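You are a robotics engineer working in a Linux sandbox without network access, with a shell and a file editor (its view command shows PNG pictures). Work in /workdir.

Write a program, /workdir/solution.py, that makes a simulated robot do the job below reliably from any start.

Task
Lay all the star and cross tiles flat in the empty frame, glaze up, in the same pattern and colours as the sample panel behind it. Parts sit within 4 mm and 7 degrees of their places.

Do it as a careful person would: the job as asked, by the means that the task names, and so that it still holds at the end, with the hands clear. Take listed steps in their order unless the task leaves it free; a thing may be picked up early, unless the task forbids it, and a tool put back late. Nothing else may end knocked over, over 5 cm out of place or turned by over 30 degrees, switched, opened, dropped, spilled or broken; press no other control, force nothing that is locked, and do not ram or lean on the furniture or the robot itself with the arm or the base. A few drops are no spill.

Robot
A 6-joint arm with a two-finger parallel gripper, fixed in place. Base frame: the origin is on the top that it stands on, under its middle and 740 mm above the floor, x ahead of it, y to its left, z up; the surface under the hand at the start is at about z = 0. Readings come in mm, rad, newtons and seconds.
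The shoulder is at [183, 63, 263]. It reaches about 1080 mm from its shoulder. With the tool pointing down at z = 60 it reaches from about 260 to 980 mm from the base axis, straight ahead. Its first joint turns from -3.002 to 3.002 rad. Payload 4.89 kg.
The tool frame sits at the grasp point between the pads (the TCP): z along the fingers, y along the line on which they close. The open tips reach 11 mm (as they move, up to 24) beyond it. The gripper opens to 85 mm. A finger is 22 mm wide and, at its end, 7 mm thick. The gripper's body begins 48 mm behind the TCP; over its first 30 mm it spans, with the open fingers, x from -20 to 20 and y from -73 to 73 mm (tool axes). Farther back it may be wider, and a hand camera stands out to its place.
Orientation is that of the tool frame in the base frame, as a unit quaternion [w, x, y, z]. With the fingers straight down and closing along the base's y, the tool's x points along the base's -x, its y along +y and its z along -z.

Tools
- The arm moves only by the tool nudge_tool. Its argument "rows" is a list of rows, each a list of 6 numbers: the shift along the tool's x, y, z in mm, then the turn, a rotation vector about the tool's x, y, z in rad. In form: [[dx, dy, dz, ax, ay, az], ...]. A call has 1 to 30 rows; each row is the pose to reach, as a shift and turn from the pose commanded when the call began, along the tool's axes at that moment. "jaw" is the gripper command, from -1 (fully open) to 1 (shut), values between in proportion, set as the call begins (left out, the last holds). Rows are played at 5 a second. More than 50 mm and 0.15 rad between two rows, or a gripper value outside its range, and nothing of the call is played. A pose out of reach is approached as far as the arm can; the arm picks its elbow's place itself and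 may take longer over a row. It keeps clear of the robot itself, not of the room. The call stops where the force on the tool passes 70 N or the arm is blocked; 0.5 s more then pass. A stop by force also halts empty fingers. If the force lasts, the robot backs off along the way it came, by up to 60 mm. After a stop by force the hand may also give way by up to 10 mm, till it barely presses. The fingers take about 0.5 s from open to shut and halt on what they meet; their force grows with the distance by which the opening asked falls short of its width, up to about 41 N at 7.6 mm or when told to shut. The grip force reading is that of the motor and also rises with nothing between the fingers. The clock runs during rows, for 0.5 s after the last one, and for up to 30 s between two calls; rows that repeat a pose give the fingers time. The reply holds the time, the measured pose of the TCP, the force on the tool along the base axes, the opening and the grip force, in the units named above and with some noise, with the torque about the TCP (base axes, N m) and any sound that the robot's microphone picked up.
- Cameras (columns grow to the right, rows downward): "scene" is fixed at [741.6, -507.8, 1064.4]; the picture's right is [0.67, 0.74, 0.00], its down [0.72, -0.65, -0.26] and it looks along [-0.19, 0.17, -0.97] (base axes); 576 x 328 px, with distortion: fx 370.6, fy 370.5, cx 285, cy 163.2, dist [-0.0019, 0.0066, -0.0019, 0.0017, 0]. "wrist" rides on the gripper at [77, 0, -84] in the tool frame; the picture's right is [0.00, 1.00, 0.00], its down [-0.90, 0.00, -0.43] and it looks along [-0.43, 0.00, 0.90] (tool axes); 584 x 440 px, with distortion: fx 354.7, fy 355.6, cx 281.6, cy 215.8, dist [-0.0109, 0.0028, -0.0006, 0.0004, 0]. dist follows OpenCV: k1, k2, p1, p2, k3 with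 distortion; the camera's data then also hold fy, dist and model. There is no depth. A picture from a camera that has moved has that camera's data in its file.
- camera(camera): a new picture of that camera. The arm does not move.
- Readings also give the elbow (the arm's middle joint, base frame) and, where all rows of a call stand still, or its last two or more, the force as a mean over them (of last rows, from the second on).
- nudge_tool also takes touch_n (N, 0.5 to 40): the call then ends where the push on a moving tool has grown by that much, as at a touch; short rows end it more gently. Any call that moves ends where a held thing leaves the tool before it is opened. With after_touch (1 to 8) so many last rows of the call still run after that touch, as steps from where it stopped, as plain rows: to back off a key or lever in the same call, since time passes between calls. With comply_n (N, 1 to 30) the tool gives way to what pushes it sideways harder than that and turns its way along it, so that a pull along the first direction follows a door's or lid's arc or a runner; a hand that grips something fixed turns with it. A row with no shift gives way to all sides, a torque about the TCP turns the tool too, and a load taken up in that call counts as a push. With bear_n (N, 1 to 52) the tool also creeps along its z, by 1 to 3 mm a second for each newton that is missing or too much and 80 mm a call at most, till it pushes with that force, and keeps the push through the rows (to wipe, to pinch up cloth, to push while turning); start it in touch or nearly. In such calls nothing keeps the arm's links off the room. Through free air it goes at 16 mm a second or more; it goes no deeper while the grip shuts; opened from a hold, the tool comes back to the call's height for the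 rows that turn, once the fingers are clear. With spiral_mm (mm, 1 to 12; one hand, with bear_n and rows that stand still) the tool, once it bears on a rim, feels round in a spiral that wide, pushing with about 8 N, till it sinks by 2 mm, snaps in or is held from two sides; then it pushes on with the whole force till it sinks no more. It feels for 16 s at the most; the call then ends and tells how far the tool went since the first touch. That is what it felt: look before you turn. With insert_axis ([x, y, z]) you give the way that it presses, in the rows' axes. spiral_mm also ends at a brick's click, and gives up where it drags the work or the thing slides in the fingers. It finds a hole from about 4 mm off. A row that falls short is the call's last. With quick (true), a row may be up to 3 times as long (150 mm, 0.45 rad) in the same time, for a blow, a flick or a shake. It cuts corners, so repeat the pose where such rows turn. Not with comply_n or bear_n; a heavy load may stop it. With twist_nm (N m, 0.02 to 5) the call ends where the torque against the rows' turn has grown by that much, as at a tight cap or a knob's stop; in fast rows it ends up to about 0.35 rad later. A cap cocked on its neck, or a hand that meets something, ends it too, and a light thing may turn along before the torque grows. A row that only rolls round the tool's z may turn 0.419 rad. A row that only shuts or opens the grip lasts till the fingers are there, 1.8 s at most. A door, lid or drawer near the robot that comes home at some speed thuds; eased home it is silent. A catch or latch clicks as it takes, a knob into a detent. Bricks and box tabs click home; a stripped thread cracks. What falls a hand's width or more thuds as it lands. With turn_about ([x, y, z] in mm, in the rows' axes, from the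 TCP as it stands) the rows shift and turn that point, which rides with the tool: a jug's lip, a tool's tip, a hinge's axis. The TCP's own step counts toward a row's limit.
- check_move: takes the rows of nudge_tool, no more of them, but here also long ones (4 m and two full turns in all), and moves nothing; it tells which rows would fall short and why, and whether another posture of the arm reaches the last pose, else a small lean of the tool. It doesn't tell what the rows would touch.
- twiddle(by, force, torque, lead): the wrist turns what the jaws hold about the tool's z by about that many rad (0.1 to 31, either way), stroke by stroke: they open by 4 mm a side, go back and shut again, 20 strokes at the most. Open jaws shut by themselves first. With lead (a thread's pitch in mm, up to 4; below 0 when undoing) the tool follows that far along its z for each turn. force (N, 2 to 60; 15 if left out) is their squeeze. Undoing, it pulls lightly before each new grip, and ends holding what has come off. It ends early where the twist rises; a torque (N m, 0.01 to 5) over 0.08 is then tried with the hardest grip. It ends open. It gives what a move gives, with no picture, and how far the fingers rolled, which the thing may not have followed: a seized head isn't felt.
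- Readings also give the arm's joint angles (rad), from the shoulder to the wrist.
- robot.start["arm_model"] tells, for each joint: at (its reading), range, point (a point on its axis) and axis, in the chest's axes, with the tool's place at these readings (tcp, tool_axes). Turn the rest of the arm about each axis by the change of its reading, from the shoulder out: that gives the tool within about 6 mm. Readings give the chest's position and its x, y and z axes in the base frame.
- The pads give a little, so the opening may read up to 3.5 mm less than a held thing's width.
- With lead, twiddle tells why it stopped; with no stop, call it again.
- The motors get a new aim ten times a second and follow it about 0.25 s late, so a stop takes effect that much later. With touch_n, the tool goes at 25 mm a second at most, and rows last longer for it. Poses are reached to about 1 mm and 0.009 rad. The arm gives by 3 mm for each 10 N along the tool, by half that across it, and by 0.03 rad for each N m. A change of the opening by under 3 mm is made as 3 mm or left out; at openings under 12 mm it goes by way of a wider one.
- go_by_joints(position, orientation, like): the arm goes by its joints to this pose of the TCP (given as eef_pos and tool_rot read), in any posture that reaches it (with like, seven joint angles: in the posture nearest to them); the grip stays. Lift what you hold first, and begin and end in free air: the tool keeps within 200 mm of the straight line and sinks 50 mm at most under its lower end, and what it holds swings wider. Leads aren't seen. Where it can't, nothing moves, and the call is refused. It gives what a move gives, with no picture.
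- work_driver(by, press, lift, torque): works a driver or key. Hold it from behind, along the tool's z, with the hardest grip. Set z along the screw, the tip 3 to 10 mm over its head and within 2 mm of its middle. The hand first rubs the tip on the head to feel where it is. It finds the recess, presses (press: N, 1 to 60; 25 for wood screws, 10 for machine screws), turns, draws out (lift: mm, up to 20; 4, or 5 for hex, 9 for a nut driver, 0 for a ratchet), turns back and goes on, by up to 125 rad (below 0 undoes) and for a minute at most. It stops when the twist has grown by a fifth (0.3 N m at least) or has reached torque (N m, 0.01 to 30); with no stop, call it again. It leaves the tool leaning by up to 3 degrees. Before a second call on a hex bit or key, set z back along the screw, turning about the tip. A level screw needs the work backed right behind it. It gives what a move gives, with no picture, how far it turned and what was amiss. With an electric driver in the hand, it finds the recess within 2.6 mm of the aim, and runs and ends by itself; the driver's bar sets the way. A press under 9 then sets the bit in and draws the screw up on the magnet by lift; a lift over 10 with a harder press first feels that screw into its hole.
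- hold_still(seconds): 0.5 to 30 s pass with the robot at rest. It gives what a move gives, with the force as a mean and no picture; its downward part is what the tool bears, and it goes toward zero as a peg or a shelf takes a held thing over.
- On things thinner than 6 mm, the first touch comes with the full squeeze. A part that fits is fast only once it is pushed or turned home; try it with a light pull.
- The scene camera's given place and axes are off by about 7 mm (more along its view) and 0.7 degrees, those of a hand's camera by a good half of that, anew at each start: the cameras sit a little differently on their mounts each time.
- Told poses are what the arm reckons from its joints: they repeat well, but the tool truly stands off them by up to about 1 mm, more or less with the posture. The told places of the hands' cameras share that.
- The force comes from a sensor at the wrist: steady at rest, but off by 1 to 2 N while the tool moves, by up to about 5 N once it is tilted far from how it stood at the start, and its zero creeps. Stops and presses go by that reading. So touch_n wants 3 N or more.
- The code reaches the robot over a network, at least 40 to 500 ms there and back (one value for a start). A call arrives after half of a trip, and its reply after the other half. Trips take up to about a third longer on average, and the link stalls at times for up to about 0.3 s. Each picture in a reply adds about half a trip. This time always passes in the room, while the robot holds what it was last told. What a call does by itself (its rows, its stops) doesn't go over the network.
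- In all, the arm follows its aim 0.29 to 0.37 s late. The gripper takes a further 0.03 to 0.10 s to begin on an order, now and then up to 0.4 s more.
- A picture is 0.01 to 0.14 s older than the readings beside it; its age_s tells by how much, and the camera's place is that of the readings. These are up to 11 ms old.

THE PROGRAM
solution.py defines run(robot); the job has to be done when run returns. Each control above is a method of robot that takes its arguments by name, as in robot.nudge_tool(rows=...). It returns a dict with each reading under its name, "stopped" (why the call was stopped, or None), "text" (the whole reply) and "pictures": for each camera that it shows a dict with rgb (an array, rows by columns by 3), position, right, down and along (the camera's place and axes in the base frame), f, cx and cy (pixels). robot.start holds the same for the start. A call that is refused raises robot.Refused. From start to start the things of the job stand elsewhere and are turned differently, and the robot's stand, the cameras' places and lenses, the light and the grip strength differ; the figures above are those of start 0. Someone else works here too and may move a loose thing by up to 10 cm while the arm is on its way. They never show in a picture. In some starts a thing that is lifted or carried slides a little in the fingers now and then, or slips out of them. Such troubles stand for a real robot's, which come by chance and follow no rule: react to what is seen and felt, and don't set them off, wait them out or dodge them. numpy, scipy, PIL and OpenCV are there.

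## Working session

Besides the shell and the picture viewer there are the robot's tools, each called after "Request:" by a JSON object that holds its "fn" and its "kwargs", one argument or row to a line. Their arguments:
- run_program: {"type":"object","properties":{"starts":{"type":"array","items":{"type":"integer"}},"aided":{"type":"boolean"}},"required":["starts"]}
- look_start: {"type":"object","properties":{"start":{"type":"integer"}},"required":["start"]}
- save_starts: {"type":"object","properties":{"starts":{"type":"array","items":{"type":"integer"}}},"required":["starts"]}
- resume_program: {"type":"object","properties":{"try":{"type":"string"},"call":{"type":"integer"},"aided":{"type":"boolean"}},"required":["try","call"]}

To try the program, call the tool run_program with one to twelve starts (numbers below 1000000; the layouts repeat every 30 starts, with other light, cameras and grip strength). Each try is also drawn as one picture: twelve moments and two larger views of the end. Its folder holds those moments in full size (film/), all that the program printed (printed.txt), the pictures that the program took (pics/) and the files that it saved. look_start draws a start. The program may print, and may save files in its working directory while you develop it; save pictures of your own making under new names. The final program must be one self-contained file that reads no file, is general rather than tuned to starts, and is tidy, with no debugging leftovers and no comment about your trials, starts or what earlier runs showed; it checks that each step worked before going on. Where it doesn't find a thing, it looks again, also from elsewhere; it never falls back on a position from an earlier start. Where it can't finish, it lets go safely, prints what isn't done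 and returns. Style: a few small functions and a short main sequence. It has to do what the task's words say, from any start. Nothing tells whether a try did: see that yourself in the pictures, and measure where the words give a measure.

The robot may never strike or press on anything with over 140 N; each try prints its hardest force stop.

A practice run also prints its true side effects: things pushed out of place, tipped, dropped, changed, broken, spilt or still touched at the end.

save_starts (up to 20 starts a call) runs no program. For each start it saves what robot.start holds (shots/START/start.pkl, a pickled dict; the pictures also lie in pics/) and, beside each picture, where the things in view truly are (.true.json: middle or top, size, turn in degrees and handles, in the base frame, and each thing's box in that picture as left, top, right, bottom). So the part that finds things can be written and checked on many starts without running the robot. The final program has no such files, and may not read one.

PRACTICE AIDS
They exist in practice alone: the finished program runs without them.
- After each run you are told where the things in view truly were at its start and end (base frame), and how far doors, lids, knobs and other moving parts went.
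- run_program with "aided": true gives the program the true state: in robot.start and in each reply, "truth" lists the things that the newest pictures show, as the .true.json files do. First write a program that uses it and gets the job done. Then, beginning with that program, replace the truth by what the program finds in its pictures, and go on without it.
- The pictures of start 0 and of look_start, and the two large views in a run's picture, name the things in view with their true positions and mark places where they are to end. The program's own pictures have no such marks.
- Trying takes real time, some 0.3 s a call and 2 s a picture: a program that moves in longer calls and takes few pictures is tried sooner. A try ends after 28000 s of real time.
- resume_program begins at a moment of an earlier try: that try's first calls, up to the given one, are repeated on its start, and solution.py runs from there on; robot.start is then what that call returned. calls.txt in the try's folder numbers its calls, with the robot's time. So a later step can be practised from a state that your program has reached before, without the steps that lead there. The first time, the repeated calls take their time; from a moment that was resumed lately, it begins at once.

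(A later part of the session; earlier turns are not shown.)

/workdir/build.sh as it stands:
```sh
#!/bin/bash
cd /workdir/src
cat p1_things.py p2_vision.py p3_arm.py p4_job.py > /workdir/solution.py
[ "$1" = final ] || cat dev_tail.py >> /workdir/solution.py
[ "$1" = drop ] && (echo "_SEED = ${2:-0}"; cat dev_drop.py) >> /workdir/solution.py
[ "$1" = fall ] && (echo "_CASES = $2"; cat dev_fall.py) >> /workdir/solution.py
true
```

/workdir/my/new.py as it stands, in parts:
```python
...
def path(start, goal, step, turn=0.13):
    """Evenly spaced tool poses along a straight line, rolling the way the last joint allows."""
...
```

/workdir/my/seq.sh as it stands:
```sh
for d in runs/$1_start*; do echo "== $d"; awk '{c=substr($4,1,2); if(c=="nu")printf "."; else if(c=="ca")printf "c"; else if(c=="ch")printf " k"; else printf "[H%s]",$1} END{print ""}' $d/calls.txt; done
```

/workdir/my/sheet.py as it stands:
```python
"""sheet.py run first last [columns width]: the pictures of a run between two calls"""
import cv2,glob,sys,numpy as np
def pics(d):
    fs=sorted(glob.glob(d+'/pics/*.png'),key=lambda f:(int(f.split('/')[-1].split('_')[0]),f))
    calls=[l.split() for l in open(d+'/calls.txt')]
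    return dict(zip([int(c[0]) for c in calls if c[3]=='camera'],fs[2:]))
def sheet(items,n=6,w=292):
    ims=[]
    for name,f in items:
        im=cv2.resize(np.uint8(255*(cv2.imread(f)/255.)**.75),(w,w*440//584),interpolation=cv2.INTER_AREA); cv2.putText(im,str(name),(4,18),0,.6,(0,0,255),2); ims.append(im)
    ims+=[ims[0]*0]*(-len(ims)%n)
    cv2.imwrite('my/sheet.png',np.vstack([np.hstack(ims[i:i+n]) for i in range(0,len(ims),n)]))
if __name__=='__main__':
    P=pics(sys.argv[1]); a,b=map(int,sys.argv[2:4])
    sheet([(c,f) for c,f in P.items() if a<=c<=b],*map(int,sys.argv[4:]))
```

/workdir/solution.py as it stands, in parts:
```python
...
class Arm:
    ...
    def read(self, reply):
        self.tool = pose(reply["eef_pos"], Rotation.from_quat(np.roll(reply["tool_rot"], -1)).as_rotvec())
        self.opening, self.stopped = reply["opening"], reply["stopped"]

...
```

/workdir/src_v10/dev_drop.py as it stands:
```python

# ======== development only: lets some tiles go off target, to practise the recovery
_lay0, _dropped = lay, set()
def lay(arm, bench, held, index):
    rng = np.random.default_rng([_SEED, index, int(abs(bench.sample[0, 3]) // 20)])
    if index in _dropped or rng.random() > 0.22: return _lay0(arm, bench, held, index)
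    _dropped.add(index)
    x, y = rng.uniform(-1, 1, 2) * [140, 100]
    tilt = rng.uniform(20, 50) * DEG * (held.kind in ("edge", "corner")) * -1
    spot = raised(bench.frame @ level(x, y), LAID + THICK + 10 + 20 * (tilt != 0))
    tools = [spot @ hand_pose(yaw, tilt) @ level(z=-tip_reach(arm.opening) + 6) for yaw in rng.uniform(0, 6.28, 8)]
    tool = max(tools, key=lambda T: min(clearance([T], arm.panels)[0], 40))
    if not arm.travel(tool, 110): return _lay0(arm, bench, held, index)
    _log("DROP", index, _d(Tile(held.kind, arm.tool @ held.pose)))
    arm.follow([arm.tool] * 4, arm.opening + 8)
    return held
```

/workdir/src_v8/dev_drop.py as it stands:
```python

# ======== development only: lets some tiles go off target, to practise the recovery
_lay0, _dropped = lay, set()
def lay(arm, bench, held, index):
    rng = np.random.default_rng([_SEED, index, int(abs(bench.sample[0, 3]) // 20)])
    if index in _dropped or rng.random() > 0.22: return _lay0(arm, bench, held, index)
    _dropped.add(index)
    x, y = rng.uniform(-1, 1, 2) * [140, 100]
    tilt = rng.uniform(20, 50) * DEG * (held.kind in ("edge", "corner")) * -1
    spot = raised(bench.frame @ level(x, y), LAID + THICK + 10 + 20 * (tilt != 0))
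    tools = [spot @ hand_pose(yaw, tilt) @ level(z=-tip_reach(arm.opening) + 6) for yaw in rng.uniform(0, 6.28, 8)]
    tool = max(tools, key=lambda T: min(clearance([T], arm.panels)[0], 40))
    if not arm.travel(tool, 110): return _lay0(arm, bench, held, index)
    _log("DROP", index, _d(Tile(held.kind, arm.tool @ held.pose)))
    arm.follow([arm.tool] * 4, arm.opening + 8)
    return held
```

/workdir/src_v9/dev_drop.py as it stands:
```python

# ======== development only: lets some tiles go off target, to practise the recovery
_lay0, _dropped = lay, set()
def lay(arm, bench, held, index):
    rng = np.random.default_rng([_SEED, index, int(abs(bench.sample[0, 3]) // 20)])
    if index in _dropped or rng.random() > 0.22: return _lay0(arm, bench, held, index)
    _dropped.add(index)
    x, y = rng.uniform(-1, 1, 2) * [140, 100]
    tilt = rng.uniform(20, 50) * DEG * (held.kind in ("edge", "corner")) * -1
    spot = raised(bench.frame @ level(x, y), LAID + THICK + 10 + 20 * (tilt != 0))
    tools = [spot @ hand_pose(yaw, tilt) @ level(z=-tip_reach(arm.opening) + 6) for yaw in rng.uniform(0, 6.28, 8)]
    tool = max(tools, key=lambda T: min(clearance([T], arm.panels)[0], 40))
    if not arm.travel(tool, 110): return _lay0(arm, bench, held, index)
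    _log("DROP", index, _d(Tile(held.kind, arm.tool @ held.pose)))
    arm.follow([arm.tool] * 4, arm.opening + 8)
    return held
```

```bash
cd /workdir && ./build.sh final && python3 my/lint.py && python3 -c "import ast;ast.parse(open('solution.py').read())" && cp -r src src_v11 && cp solution.py my/solution_final_v11.py
```

```text
long matches 28
long stand_up 30
1689 lines
```

Request:
{"fn": "run_program", "kwargs": {
  "starts": [150,151,152,154,155,162,166,169,110,111,116,119]
}}

```text
start 150: the simulator could not run this start; take another

start 151: the simulator could not run this start; take another

start 152: the simulator could not run this start; take another

start 154: the simulator could not run this start; take another

start 155: the simulator could not run this start; take another

start 162: the simulator could not run this start; take another

start 166: the simulator could not run this start; take another

start 169: the simulator could not run this start; take another

start 110: the simulator could not run this start; take another

start 111: the simulator could not run this start; take another

start 116: the simulator could not run this start; take another

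start 119: the simulator could not run this start; take another
```

```bash
cd /workdir; df -h . /tmp | cat; du -sh runs; ls runs | tail -3; ps aux --sort=-%cpu | head -5 | cut -c1-150; free -m | head -2; python3 -c "
import importlib.util as u; s=u.spec_from_file_location('s','solution.py'); m=u.module_from_spec(s); s.loader.exec_module(m); print(m.run)"
```

```text
Filesystem      Size  Used Avail Use% Mounted on
/dev/vda        252G  6.4G   75G   8% /
/dev/vda        252G  6.4G   75G   8% /
4.7G	runs
038_start162
038_start166
038_start169
USER       PID %CPU %MEM    VSZ   RSS TTY      STAT START   TIME COMMAND
root      5799  0.4  0.0      0     0 ?        I    Dec30   1:47 [kdamond.0]
root         1  0.3  0.3  67772 14968 ?        S<Ll Dec30   3:52 /process_api --firecracker-init --addr 0.0.0.0:2024 --max-ws-buffer-size 32768 --bloc
root     12809  0.1  0.0      0     0 ?        I    04:44   0:01 [kworker/1:2-events]
               total        used        free      shared  buff/cache   available
Mem:            3984         385        3299          13         555        3599
<function run at 0x7f18fd000c20>
```

Request:
{"fn": "run_program", "kwargs": {
  "starts": [180]
}}

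```text
start 180: the program ran to its end; ended at 715 s after 363 calls; force stops 0; side effects: none; picture: runs/039_start180/film.png
truly, at the start (base frame, mm): tile frame middle [542.0, -233.0, 13.0], turned 0.0 degrees; corner tile middle [417.0, -47.0, 7.0], turned -16.0 degrees; corner tile middle [498.0, -92.0, 7.0], turned 12.0 degrees; corner tile middle [571.0, -81.0, 7.0], turned 14.0 degrees; corner tile middle [634.0, -82.0, 7.0], turned -7.0 degrees; edge tile middle [754.0, -231.0, 7.0], turned -10.0 degrees; edge tile middle [743.0, -134.0, 7.0], turned -5.0 degrees; edge tile middle [732.0, -27.0, 7.0], turned 9.0 degrees; edge tile middle [851.0, -218.0, 7.0], turned 17.0 degrees; edge tile middle [900.0, -132.0, 7.0], turned 11.0 degrees; edge tile middle [849.0, -48.0, 7.0], turned -74.0 degrees; white star tile middle [187.0, -188.0, 7.0], turned -3.0 degrees; yellow star tile middle [328.0, -373.0, 7.0], turned -11.0 degrees; blue star tile middle [314.0, -84.0, 7.0], turned 9.0 degrees; blue star tile middle [187.0, -334.0, 7.0], turned -7.0 degrees; yellow star tile middle [201.0, -49.0, 7.0], turned -9.0 degrees
truly, at the end (base frame, mm): tile frame middle [542.0, -233.0, 13.0], turned 0.0 degrees; corner tile middle [642.0, -173.0, 23.0], turned 180.0 degrees; corner tile middle [642.0, -294.0, 23.0], turned 91.0 degrees; corner tile middle [441.0, -294.0, 23.0], turned 0.0 degrees; corner tile middle [440.0, -173.0, 23.0], turned -90.0 degrees; edge tile middle [442.0, -234.0, 23.0], turned -90.0 degrees; edge tile middle [502.0, -293.0, 23.0], turned 0.0 degrees; edge tile middle [581.0, -293.0, 23.0], turned 0.0 degrees; edge tile middle [501.0, -173.0, 23.0], turned -179.0 degrees; edge tile middle [641.0, -234.0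, 23.0], turned 90.0 degrees; edge tile middle [581.0, -174.0, 23.0], turned 180.0 degrees; white star tile middle [461.0, -275.0, 23.0], turned 45.0 degrees; yellow star tile middle [540.0, -196.0, 23.0], turned 46.0 degrees; blue star tile middle [620.0, -273.0, 23.0], turned 0.0 degrees; blue star tile middle [461.0, -195.0, 23.0], turned 45.0 degrees; yellow star tile middle [542.0, -274.0, 23.0], turned 0.0 degrees
All tiles lie in the frame as in the sample.
```

Request:
{"fn": "run_program", "kwargs": {
  "starts": [181,182,184,185,192,196,200,201,206,209]
}}

```text
start 181: the program ran to its end; ended at 978 s after 470 calls; force stops 0; side effects: none; picture: runs/040_start181/film.png
truly, at the start (base frame, mm): tile frame middle [567.0, -183.0, 13.0], turned -44.0 degrees; corner tile middle [595.0, -9.0, 7.0], turned -56.0 degrees; corner tile middle [651.0, -52.0, 7.0], turned -40.0 degrees; corner tile middle [725.0, -72.0, 7.0], turned -23.0 degrees; corner tile middle [793.0, -134.0, 7.0], turned -58.0 degrees; edge tile middle [745.0, -302.0, 7.0], turned -42.0 degrees; edge tile middle [786.0, -253.0, 7.0], turned -34.0 degrees; edge tile middle [852.0, -212.0, 7.0], turned -42.0 degrees; edge tile middle [761.0, -440.0, 7.0], turned -32.0 degrees; edge tile middle [860.0, -417.0, 7.0], turned -46.0 degrees; edge tile middle [902.0, -349.0, 7.0], turned -141.0 degrees; white star tile middle [369.0, 67.0, 7.0], turned -42.0 degrees; yellow star tile middle [361.0, -231.0, 7.0], turned -75.0 degrees; blue star tile middle [548.0, 92.0, 7.0], turned -16.0 degrees; blue star tile middle [247.0, -77.0, 7.0], turned -68.0 degrees; yellow star tile middle [425.0, 191.0, 7.0], turned -17.0 degrees
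truly, at the end (base frame, mm): tile frame middle [567.0, -183.0, 13.0], turned -44.0 degrees; corner tile middle [680.0, -210.0, 23.0], turned 137.0 degrees; corner tile middle [598.0, -296.0, 23.0], turned 46.0 degrees; corner tile middle [454.0, -156.0, 23.0], turned -45.0 degrees; corner tile middle [537.0, -70.0, 23.0], turned -134.0 degrees; edge tile middle [495.0, -113.0, 23.0], turned -134.0 degrees; edge tile middle [498.0, -198.0, 23.0], turned -45.0 degrees; edge tile middle [720.0, -254.0, 34.0], turned -38.0 degrees; edge tile middle [555.0, -254.0, 23.0], turned -45.0 degrees; edge tile middle [637.0, -168.0, 23.0], turned 136.0 degrees; edge tile middle [580.0, -112.0, 23.0], turned 136.0 degrees; white star tile middle [482.0, -155.0, 23.0], turned -44.0 degrees; yellow star tile middle [595.0, -153.0, 23.0], turned -44.0 degrees; blue star tile middle [596.0, -266.0, 23.0], turned -44.0 degrees; blue star tile middle [538.0, -99.0, 23.0], turned -44.0 degrees; yellow star tile middle [540.0, -212.0, 23.0], turned -45.0 degrees
Not done: these tiles aren't in their places: edge

start 182: the program ran to its end; ended at 583 s after 367 calls; force stops 0; side effects: none; picture: runs/040_start182/film.png
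truly, at the start (base frame, mm): tile frame middle [278.0, -537.0, 13.0], turned -94.0 degrees; corner tile middle [433.0, -427.0, 7.0], turned -64.0 degrees; corner tile middle [470.0, -502.0, 7.0], turned -103.0 degrees; corner tile middle [428.0, -581.0, 7.0], turned -78.0 degrees; corner tile middle [427.0, -654.0, 7.0], turned -88.0 degrees; edge tile middle [312.0, -739.0, 7.0], turned -83.0 degrees; edge tile middle [377.0, -740.0, 7.0], turned -100.0 degrees; edge tile middle [499.0, -744.0, 7.0], turned -107.0 degrees; edge tile middle [266.0, -901.0, 7.0], turned -74.0 degrees; edge tile middle [374.0, -872.0, 7.0], turned -115.0 degrees; edge tile middle [511.0, -864.0, 7.0], turned -68.0 degrees; white star tile middle [301.0, -191.0, 7.0], turned -84.0 degrees; yellow star tile middle [200.0, -318.0, 7.0], turned -106.0 degrees; blue star tile middle [458.0, -345.0, 7.0], turned -86.0 degrees; blue star tile middle [190.0, -161.0, 7.0], turned -103.0 degrees; yellow star tile middle [448.0, -178.0, 7.0], turned -68.0 degrees
truly, at the end (base frame, mm): tile frame middle [278.0, -537.0, 13.0], turned -94.0 degrees; corner tile middle [211.0, -633.0, 23.0], turned -4.0 degrees; corner tile middle [330.0, -640.0, 23.0], turned 84.0 degrees; corner tile middle [224.0, -432.0, 23.0], turned -94.0 degrees; corner tile middle [345.0, -441.0, 23.0], turned 175.0 degrees; edge tile middle [284.0, -436.0, 23.0], turned 175.0 degrees; edge tile middle [221.0, -493.0, 23.0], turned -94.0 degrees; edge tile middle [214.0, -572.0, 23.0], turned -94.0 degrees; edge tile middle [334.0, -581.0, 23.0], turned 86.0 degrees; edge tile middle [340.0, -500.0, 23.0], turned 86.0 degrees; edge tile middle [269.0, -636.0, 23.0], turned -6.0 degrees; white star tile middle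 [244.0, -454.0, 23.0], turned -94.0 degrees; yellow star tile middle [318.0, -540.0, 23.0], turned -94.0 degrees; blue star tile middle [231.0, -613.0, 23.0], turned -140.0 degrees; blue star tile middle [322.0, -459.0, 23.0], turned -94.0 degrees; yellow star tile middle [237.0, -534.0, 23.0], turned -94.0 degrees
All tiles lie in the frame as in the sample.

start 184: the program ran to its end; ended at 593 s after 344 calls; force stops 0; side effects: none; picture: runs/040_start184/film.png
truly, at the start (base frame, mm): tile frame middle [533.0, -269.0, 13.0], turned 2.0 degrees; corner tile middle [424.0, -64.0, 7.0], turned -15.0 degrees; corner tile middle [503.0, -87.0, 7.0], turned -135.0 degrees; corner tile middle [648.0, -129.0, 7.0], turned 7.0 degrees; corner tile middle [589.0, -40.0, 7.0], turned -35.0 degrees; edge tile middle [744.0, -220.0, 7.0], turned 8.0 degrees; edge tile middle [756.0, -128.0, 7.0], turned -11.0 degrees; edge tile middle [757.0, -22.0, 7.0], turned 14.0 degrees; edge tile middle [852.0, -226.0, 7.0], turned -8.0 degrees; edge tile middle [892.0, -116.0, 7.0], turned 19.0 degrees; edge tile middle [862.0, -37.0, 7.0], turned 13.0 degrees; white star tile middle [205.0, -186.0, 7.0], turned 2.0 degrees; yellow star tile middle [313.0, -351.0, 7.0], turned -24.0 degrees; blue star tile middle [322.0, -55.0, 7.0], turned 18.0 degrees; blue star tile middle [173.0, -289.0, 7.0], turned -11.0 degrees; yellow star tile middle [205.0, -82.0, 7.0], turned 5.0 degrees
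truly, at the end (base frame, mm): tile frame middle [533.0, -269.0, 13.0], turned 2.0 degrees; corner tile middle [631.0, -204.0, 23.0], turned -178.0 degrees; corner tile middle [636.0, -327.0, 23.0], turned 94.0 degrees; corner tile middle [436.0, -332.0, 23.0], turned 2.0 degrees; corner tile middle [430.0, -214.0, 23.0], turned -88.0 degrees; edge tile middle [433.0, -273.0, 23.0], turned -88.0 degrees; edge tile middle [497.0, -330.0, 23.0], turned 2.0 degrees; edge tile middle [576.0, -327.0, 23.0], turned 3.0 degrees; edge tile middle [491.0, -212.0, 23.0], turned -178.0 degrees; edge tile middle [570.0, -208.0, 23.0], turned -177.0 degrees; edge tile middle [632.0, -264.0, 23.0], turned 92.0 degrees; white star tile middle [455.0, -312.0, 23.0], turned 2.0 degrees; yellow star tile middle [532.0, -229.0, 23.0], turned 2.0 degrees; blue star tile middle [614.0, -305.0, 23.0], turned 3.0 degrees; blue star tile middle [451.0, -233.0, 23.0], turned 47.0 degrees; yellow star tile middle [536.0, -310.0, 23.0], turned 2.0 degrees
All tiles lie in the frame as in the sample.

start 185: the program ran to its end; ended at 613 s after 344 calls; force stops 0; side effects: none; picture: runs/040_start185/film.png
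truly, at the start (base frame, mm): tile frame middle [184.0, 566.0, 13.0], turned 45.0 degrees; corner tile middle [-8.0, 606.0, 7.0], turned 54.0 degrees; corner tile middle [55.0, 655.0, 7.0], turned 71.0 degrees; corner tile middle [96.0, 703.0, 7.0], turned 63.0 degrees; corner tile middle [149.0, 757.0, 7.0], turned 140.0 degrees; edge tile middle [403.0, 718.0, 7.0], turned 85.0 degrees; edge tile middle [273.0, 798.0, 7.0], turned 28.0 degrees; edge tile middle [208.0, 848.0, 7.0], turned 29.0 degrees; edge tile middle [456.0, 806.0, 7.0], turned 77.0 degrees; edge tile middle [398.0, 883.0, 7.0], turned 51.0 degrees; edge tile middle [326.0, 938.0, 7.0], turned 74.0 degrees; white star tile middle [-77.0, 367.0, 7.0], turned 42.0 degrees; yellow star tile middle [64.0, 362.0, 7.0], turned 45.0 degrees; blue star tile middle [-81.0, 525.0, 7.0], turned 56.0 degrees; blue star tile middle [-19.0, 244.0, 7.0], turned 27.0 degrees; yellow star tile middle [-201.0, 450.0, 7.0], turned 68.0 degrees
truly, at the end (base frame, mm): tile frame middle [184.0, 566.0, 13.0], turned 45.0 degrees; corner tile middle [213.0, 679.0, 23.0], turned -135.0 degrees; corner tile middle [297.0, 594.0, 23.0], turned 136.0 degrees; corner tile middle [156.0, 451.0, 23.0], turned 45.0 degrees; corner tile middle [71.0, 537.0, 23.0], turned -44.0 degrees; edge tile middle [114.0, 579.0, 23.0], turned -135.0 degrees; edge tile middle [113.0, 495.0, 23.0], turned -45.0 degrees; edge tile middle [199.0, 494.0, 23.0], turned 45.0 degrees; edge tile middle [170.0, 637.0, 23.0], turned -135.0 degrees; edge tile middle [255.0, 552.0, 23.0], turned 44.0 degrees; edge tile middle [254.0, 636.0, 23.0], turned 135.0 degrees; white star tile middle [156.0, 480.0, 23.0], turned 0.0 degrees; yellow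 star tile middle [156.0, 594.0, 23.0], turned 45.0 degrees; blue star tile middle [269.0, 593.0, 23.0], turned 45.0 degrees; blue star tile middle [100.0, 537.0, 23.0], turned 0.0 degrees; yellow star tile middle [212.0, 537.0, 23.0], turned 45.0 degrees
All tiles lie in the frame as in the sample.

start 192: the program ran to its end; ended at 618 s after 357 calls; force stops 0; side effects: none; picture: runs/040_start192/film.png
truly, at the start (base frame, mm): tile frame middle [356.0, 524.0, 13.0], turned 95.0 degrees; corner tile middle [146.0, 428.0, 7.0], turned -57.0 degrees; corner tile middle [167.0, 489.0, 7.0], turned 96.0 degrees; corner tile middle [174.0, 567.0, 7.0], turned -146.0 degrees; corner tile middle [209.0, 671.0, 7.0], turned 77.0 degrees; edge tile middle [291.0, 747.0, 7.0], turned -57.0 degrees; edge tile middle [207.0, 764.0, 7.0], turned 87.0 degrees; edge tile middle [145.0, 713.0, 7.0], turned 99.0 degrees; edge tile middle [362.0, 858.0, 7.0], turned 84.0 degrees; edge tile middle [243.0, 888.0, 7.0], turned 113.0 degrees; edge tile middle [10.0, 754.0, 7.0], turned 79.0 degrees; white star tile middle [294.0, 188.0, 7.0], turned 99.0 degrees; yellow star tile middle [435.0, 308.0, 7.0], turned 99.0 degrees; blue star tile middle [164.0, 320.0, 7.0], turned 113.0 degrees; blue star tile middle [415.0, 165.0, 7.0], turned 63.0 degrees; yellow star tile middle [145.0, 169.0, 7.0], turned 118.0 degrees
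truly, at the end (base frame, mm): tile frame middle [356.0, 524.0, 13.0], turned 95.0 degrees; corner tile middle [288.0, 618.0, 23.0], turned -87.0 degrees; corner tile middle [409.0, 631.0, 23.0], turned -175.0 degrees; corner tile middle [305.0, 418.0, 23.0], turned 4.0 degrees; corner tile middle [425.0, 428.0, 23.0], turned 94.0 degrees; edge tile middle [365.0, 424.0, 23.0], turned 5.0 degrees; edge tile middle [300.0, 478.0, 23.0], turned -85.0 degrees; edge tile middle [419.0, 488.0, 23.0], turned 95.0 degrees; edge tile middle [294.0, 558.0, 23.0], turned -85.0 degrees; edge tile middle [411.0, 568.0, 23.0], turned 95.0 degrees; edge tile middle [347.0, 622.0, 23.0], turned -176.0 degrees; white star tile middle [403.0, 446.0, 23.0], turned 140.0 degrees; yellow star tile middle [317.0, 518.0, 23.0], turned 140.0 degrees; blue star tile middle [389.0, 606.0, 23.0], turned 95.0 degrees; blue star tile middle [324.0, 440.0, 23.0], turned 95.0 degrees; yellow star tile middle [396.0, 525.0, 23.0], turned 139.0 degrees
All tiles lie in the frame as in the sample.

start 196: the program ran to its end; ended at 605 s after 356 calls; force stops 0; side effects: none; picture: runs/040_start196/film.png
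truly, at the start (base frame, mm): tile frame middle [562.0, -176.0, 13.0], turned -44.0 degrees; corner tile middle [595.0, 16.0, 7.0], turned -42.0 degrees; corner tile middle [638.0, -51.0, 7.0], turned -46.0 degrees; corner tile middle [717.0, -101.0, 7.0], turned -25.0 degrees; corner tile middle [767.0, -139.0, 7.0], turned -62.0 degrees; edge tile middle [757.0, -307.0, 7.0], turned -40.0 degrees; edge tile middle [808.0, -265.0, 7.0], turned -35.0 degrees; edge tile middle [846.0, -188.0, 7.0], turned -33.0 degrees; edge tile middle [835.0, -421.0, 7.0], turned -18.0 degrees; edge tile middle [887.0, -340.0, 7.0], turned -60.0 degrees; edge tile middle [974.0, -156.0, 7.0], turned -74.0 degrees; white star tile middle [364.0, 68.0, 7.0], turned -42.0 degrees; yellow star tile middle [287.0, -170.0, 7.0], turned -72.0 degrees; blue star tile middle [547.0, 80.0, 7.0], turned -39.0 degrees; blue star tile middle [252.0, -44.0, 7.0], turned -58.0 degrees; yellow star tile middle [466.0, 162.0, 7.0], turned -37.0 degrees
truly, at the end (base frame, mm): tile frame middle [562.0, -176.0, 13.0], turned -44.0 degrees; corner tile middle [676.0, -204.0, 23.0], turned 137.0 degrees; corner tile middle [593.0, -289.0, 23.0], turned 47.0 degrees; corner tile middle [448.0, -149.0, 23.0], turned -43.0 degrees; corner tile middle [532.0, -62.0, 23.0], turned -133.0 degrees; edge tile middle [490.0, -106.0, 23.0], turned -134.0 degrees; edge tile middle [492.0, -191.0, 23.0], turned -44.0 degrees; edge tile middle [549.0, -247.0, 23.0], turned -44.0 degrees; edge tile middle [633.0, -160.0, 23.0], turned 136.0 degrees; edge tile middle [575.0, -104.0, 23.0], turned 136.0 degrees; edge tile middle [634.0, -246.0, 23.0], turned 45.0 degrees; white star tile middle [478.0,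 -149.0, 23.0], turned -89.0 degrees; yellow star tile middle [590.0, -147.0, 23.0], turned -44.0 degrees; blue star tile middle [592.0, -260.0, 23.0], turned -89.0 degrees; blue star tile middle [533.0, -92.0, 23.0], turned -44.0 degrees; yellow star tile middle [535.0, -205.0, 23.0], turned -89.0 degrees
All tiles lie in the frame as in the sample.

start 200: the program ran to its end; ended at 594 s after 375 calls; force stops 0; side effects: none; picture: runs/040_start200/film.png
truly, at the start (base frame, mm): tile frame middle [290.0, -535.0, 13.0], turned -87.0 degrees; corner tile middle [432.0, -418.0, 7.0], turned -85.0 degrees; corner tile middle [461.0, -498.0, 7.0], turned -77.0 degrees; corner tile middle [444.0, -567.0, 7.0], turned 26.0 degrees; corner tile middle [451.0, -642.0, 7.0], turned -78.0 degrees; edge tile middle [287.0, -754.0, 7.0], turned -94.0 degrees; edge tile middle [373.0, -761.0, 7.0], turned -102.0 degrees; edge tile middle [455.0, -742.0, 7.0], turned -75.0 degrees; edge tile middle [294.0, -903.0, 7.0], turned -96.0 degrees; edge tile middle [378.0, -860.0, 7.0], turned -115.0 degrees; edge tile middle [471.0, -837.0, 7.0], turned -87.0 degrees; white star tile middle [309.0, -179.0, 7.0], turned -83.0 degrees; yellow star tile middle [165.0, -314.0, 7.0], turned -91.0 degrees; blue star tile middle [420.0, -315.0, 7.0], turned -73.0 degrees; blue star tile middle [177.0, -209.0, 7.0], turned -95.0 degrees; yellow star tile middle [505.0, -204.0, 7.0], turned -76.0 degrees
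truly, at the end (base frame, mm): tile frame middle [290.0, -535.0, 13.0], turned -87.0 degrees; corner tile middle [356.0, -630.0, 23.0], turned 93.0 degrees; corner tile middle [236.0, -639.0, 23.0], turned 4.0 degrees; corner tile middle [224.0, -438.0, 23.0], turned -87.0 degrees; corner tile middle [345.0, -431.0, 23.0], turned -177.0 degrees; edge tile middle [285.0, -435.0, 23.0], turned -177.0 degrees; edge tile middle [228.0, -499.0, 23.0], turned -87.0 degrees; edge tile middle [233.0, -579.0, 23.0], turned -87.0 degrees; edge tile middle [296.0, -635.0, 23.0], turned 2.0 degrees; edge tile middle [348.0, -491.0, 23.0], turned 94.0 degrees; edge tile middle [352.0, -570.0, 23.0], turned 93.0 degrees; white star tile middle [245.0, -457.0, 23.0], turned -87.0 degrees; yellow star tile middle [330.0, -532.0, 23.0], turned -87.0 degrees; blue star tile middle [254.0, -616.0, 23.0], turned -87.0 degrees; blue star tile middle [325.0, -452.0, 23.0], turned -87.0 degrees; yellow star tile middle [251.0, -537.0, 23.0], turned -131.0 degrees
All tiles lie in the frame as in the sample.

start 201: the program ran to its end; ended at 790 s after 382 calls; force stops 0; side effects: none; picture: runs/040_start201/film.png
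truly, at the start (base frame, mm): tile frame middle [522.0, -237.0, 13.0], turned 1.0 degrees; corner tile middle [416.0, -53.0, 7.0], turned 125.0 degrees; corner tile middle [494.0, -91.0, 7.0], turned -106.0 degrees; corner tile middle [581.0, -61.0, 7.0], turned 176.0 degrees; corner tile middle [647.0, -78.0, 7.0], turned -7.0 degrees; edge tile middle [734.0, -197.0, 7.0], turned 27.0 degrees; edge tile middle [754.0, -116.0, 7.0], turned 9.0 degrees; edge tile middle [747.0, -47.0, 7.0], turned 11.0 degrees; edge tile middle [864.0, -283.0, 7.0], turned -13.0 degrees; edge tile middle [864.0, -186.0, 7.0], turned 14.0 degrees; edge tile middle [796.0, 51.0, 7.0], turned 7.0 degrees; white star tile middle [192.0, -190.0, 7.0], turned 7.0 degrees; yellow star tile middle [335.0, -414.0, 7.0], turned -23.0 degrees; blue star tile middle [315.0, -80.0, 7.0], turned 17.0 degrees; blue star tile middle [221.0, -366.0, 7.0], turned 8.0 degrees; yellow star tile middle [198.0, -43.0, 7.0], turned 17.0 degrees
truly, at the end (base frame, mm): tile frame middle [522.0, -237.0, 13.0], turned 1.0 degrees; corner tile middle [620.0, -175.0, 23.0], turned -178.0 degrees; corner tile middle [622.0, -296.0, 23.0], turned 91.0 degrees; corner tile middle [421.0, -177.0, 23.0], turned -90.0 degrees; corner tile middle [423.0, -299.0, 23.0], turned 1.0 degrees; edge tile middle [422.0, -238.0, 23.0], turned -89.0 degrees; edge tile middle [484.0, -296.0, 23.0], turned 1.0 degrees; edge tile middle [563.0, -296.0, 23.0], turned 0.0 degrees; edge tile middle [481.0, -177.0, 23.0], turned -179.0 degrees; edge tile middle [562.0, -176.0, 23.0], turned -180.0 degrees; edge tile middle [622.0, -235.0, 23.0], turned 90.0 degrees; white star tile middle [442.0, -278.0, 23.0], turned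 1.0 degrees; yellow star tile middle [523.0, -195.0, 23.0], turned 0.0 degrees; blue star tile middle [602.0, -275.0, 23.0], turned 0.0 degrees; blue star tile middle [442.0, -197.0, 23.0], turned 45.0 degrees; yellow star tile middle [523.0, -276.0, 23.0], turned 0.0 degrees
All tiles lie in the frame as in the sample.

start 206: the program ran to its end; ended at 621 s after 338 calls; force stops 0; side effects: none; picture: runs/040_start206/film.png
truly, at the start (base frame, mm): tile frame middle [190.0, 557.0, 13.0], turned 41.0 degrees; corner tile middle [-15.0, 608.0, 7.0], turned 30.0 degrees; corner tile middle [43.0, 644.0, 7.0], turned 45.0 degrees; corner tile middle [105.0, 704.0, 7.0], turned 18.0 degrees; corner tile middle [137.0, 786.0, 7.0], turned 51.0 degrees; edge tile middle [333.0, 711.0, 7.0], turned 68.0 degrees; edge tile middle [274.0, 779.0, 7.0], turned 35.0 degrees; edge tile middle [198.0, 833.0, 7.0], turned 44.0 degrees; edge tile middle [395.0, 816.0, 7.0], turned 77.0 degrees; edge tile middle [324.0, 874.0, 7.0], turned 52.0 degrees; edge tile middle [292.0, 949.0, 7.0], turned 26.0 degrees; white star tile middle [-92.0, 349.0, 7.0], turned 63.0 degrees; yellow star tile middle [90.0, 363.0, 7.0], turned 42.0 degrees; blue star tile middle [-68.0, 519.0, 7.0], turned 47.0 degrees; blue star tile middle [98.0, 210.0, 7.0], turned 11.0 degrees; yellow star tile middle [-220.0, 475.0, 7.0], turned 155.0 degrees
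truly, at the end (base frame, mm): tile frame middle [190.0, 557.0, 13.0], turned 41.0 degrees; corner tile middle [225.0, 669.0, 23.0], turned -139.0 degrees; corner tile middle [304.0, 578.0, 23.0], turned 132.0 degrees; corner tile middle [154.0, 446.0, 23.0], turned 41.0 degrees; corner tile middle [76.0, 537.0, 23.0], turned -50.0 degrees; edge tile middle [116.0, 491.0, 23.0], turned -49.0 degrees; edge tile middle [199.0, 486.0, 23.0], turned 41.0 degrees; edge tile middle [260.0, 538.0, 23.0], turned 41.0 degrees; edge tile middle [120.0, 576.0, 23.0], turned -138.0 degrees; edge tile middle [181.0, 629.0, 23.0], turned -139.0 degrees; edge tile middle [265.0, 623.0, 23.0], turned 131.0 degrees; white star tile middle [156.0, 475.0, 23.0], turned 41.0 degrees; yellow star tile middle [164.0, 587.0, 23.0], turned 41.0 degrees; blue star tile middle [276.0, 580.0, 23.0], turned -4.0 degrees; blue star tile middle [105.0, 535.0, 23.0], turned 41.0 degrees; yellow star tile middle [217.0, 528.0, 23.0], turned 86.0 degrees
All tiles lie in the frame as in the sample.

start 209: the program ran to its end; ended at 622 s after 378 calls; force stops 0; side effects: none; picture: runs/040_start209/film.png
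truly, at the start (base frame, mm): tile frame middle [270.0, -528.0, 13.0], turned -91.0 degrees; corner tile middle [418.0, -414.0, 7.0], turned -91.0 degrees; corner tile middle [459.0, -496.0, 7.0], turned -169.0 degrees; corner tile middle [450.0, -579.0, 7.0], turned -113.0 degrees; corner tile middle [410.0, -648.0, 7.0], turned -79.0 degrees; edge tile middle [287.0, -760.0, 7.0], turned -100.0 degrees; edge tile middle [389.0, -743.0, 7.0], turned -89.0 degrees; edge tile middle [472.0, -741.0, 7.0], turned -109.0 degrees; edge tile middle [182.0, -784.0, 7.0], turned 33.0 degrees; edge tile middle [333.0, -904.0, 7.0], turned -99.0 degrees; edge tile middle [516.0, -842.0, 7.0], turned -93.0 degrees; white star tile middle [310.0, -193.0, 7.0], turned -86.0 degrees; yellow star tile middle [196.0, -308.0, 7.0], turned -99.0 degrees; blue star tile middle [446.0, -326.0, 7.0], turned -53.0 degrees; blue star tile middle [189.0, -160.0, 7.0], turned -125.0 degrees; yellow star tile middle [443.0, -189.0, 7.0], turned -56.0 degrees
truly, at the end (base frame, mm): tile frame middle [270.0, -528.0, 13.0], turned -91.0 degrees; corner tile middle [329.0, -630.0, 23.0], turned 89.0 degrees; corner tile middle [333.0, -429.0, 23.0], turned 178.0 degrees; corner tile middle [208.0, -626.0, 23.0], turned -2.0 degrees; corner tile middle [212.0, -425.0, 23.0], turned -91.0 degrees; edge tile middle [273.0, -428.0, 23.0], turned 179.0 degrees; edge tile middle [210.0, -487.0, 23.0], turned -91.0 degrees; edge tile middle [209.0, -566.0, 23.0], turned -92.0 degrees; edge tile middle [332.0, -489.0, 23.0], turned 89.0 degrees; edge tile middle [330.0, -570.0, 23.0], turned 89.0 degrees; edge tile middle [267.0, -628.0, 23.0], turned -3.0 degrees; white star tile middle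 [232.0, -446.0, 23.0], turned -91.0 degrees; yellow star tile middle [230.0, -527.0, 23.0], turned -91.0 degrees; blue star tile middle [228.0, -606.0, 23.0], turned -91.0 degrees; blue star tile middle [313.0, -450.0, 23.0], turned -91.0 degrees; yellow star tile middle [309.0, -529.0, 23.0], turned -91.0 degrees
All tiles lie in the frame as in the sample.
```

```bash
cd /workdir; cmp solution.py my/solution_final_v11.py && echo same; bash my/seq.sh 040 | head -2; bash my/seq.sh 040 | grep -oE "== .*|\[H[0-9]+\]" | tr '\n' ' '; bash my/seq.sh 039 | grep -oE "== .*|\[H[0-9]+\]" | tr '\n' ' '
```

```text
same
== runs/040_start181
..c.c.c.c..c.c.c.c.c.c.c.c k....c.......c.c k....c.....c.c k.....c......c.c k....c......c.c k....c........c.c k....c.....c.c k....c.....c.c k....[H138].c.c.c.c.c.c.c.c.c.c.c.c.c.c.c.c.c.c.c.c.c.c k.....c.....c.c.c k.....c.....c.c.c k.....c......c.c k........c k....c.....c..c k.....c.......c.c k....c......c.c k....c.........c.c k....c......c.c k....c.....c.c k........c k.....c......c.c k....c.....c.c.c.c.c.c.c.c.c.c.c.c.c.c.c.c.c.c.c.c.c..cc.c.c.c.c.c.c.c.c.c.c.c.c.c.c.c. k.....c.c.c.c.c.c.c.c
== runs/040_start181 [H138] == runs/040_start182 == runs/040_start184 == runs/040_start185 == runs/040_start192 [H75] [H317] [H331] == runs/040_start196 [H253] == runs/040_start200 [H102] [H303] [H337] == runs/040_start201 == runs/040_start206 [H224] == runs/040_start209 == runs/039_start180 
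```

View /workdir/runs/040_start181/film.png

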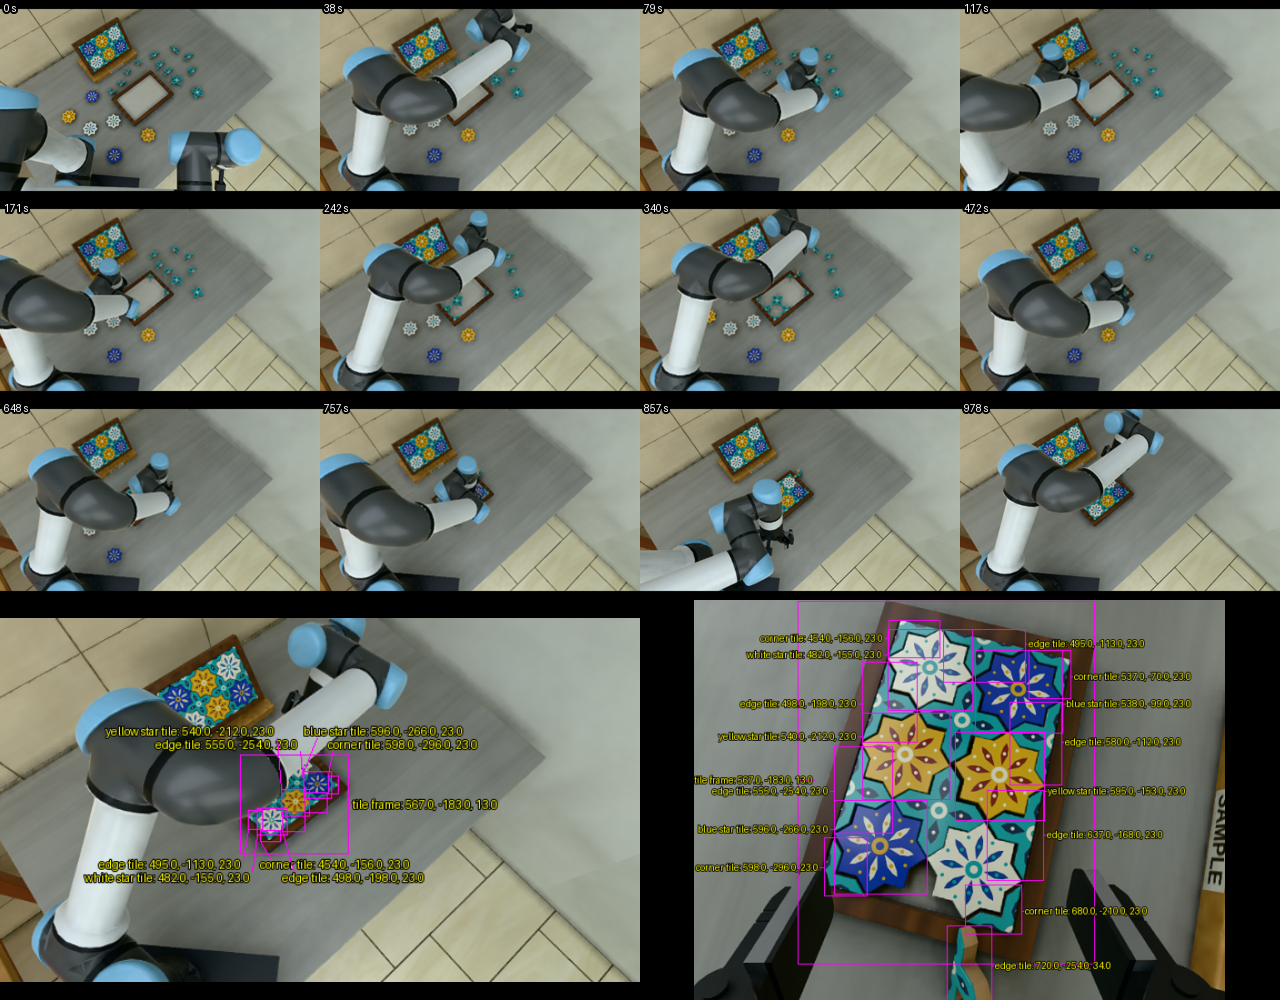

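```bash
cd /workdir && python3 - <<'E'
import sys; sys.path.insert(0,'/workdir/my')
from sheet import *
P=pics('runs/040_start181'); cs=sorted(P)
sel=[c for c in cs if 131<c<160]+[c for c in cs if 436<c]
print(len(sel),sel); sheet([(c,P[c]) for c in sel][:28],7,250)
E
tail -32 runs/040_start181/calls.txt | awk '{printf "%s:%s:%s ",$1,$2,substr($4,1,3)}'
```

```text
25 [132, 140, 142, 144, 146, 148, 150, 152, 154, 156, 158, 438, 440, 442, 444, 446, 448, 456, 458, 460, 462, 464, 466, 468, 470]
439:910.8:nud 440:911.6:cam 441:915.4:nud 442:916.2:cam 443:919.4:nud 444:920.2:cam 445:922.7:nud 446:923.4:cam 447:925.8:nud 448:926.5:cam 449:938.8:nud 450:939.1:che 451:941.1:nud 452:944.4:nud 453:946.1:nud 454:948.9:nud 455:951.8:nud 456:952.5:cam 457:955.7:nud 458:956.4:cam 459:959.0:nud 460:959.8:cam 461:962.3:nud 462:963.0:cam 463:965.8:nud 464:966.5:cam 465:968.9:nud 466:969.6:cam 467:973.5:nud 468:974.2:cam 469:976.6:nud 470:977.4:cam 
```

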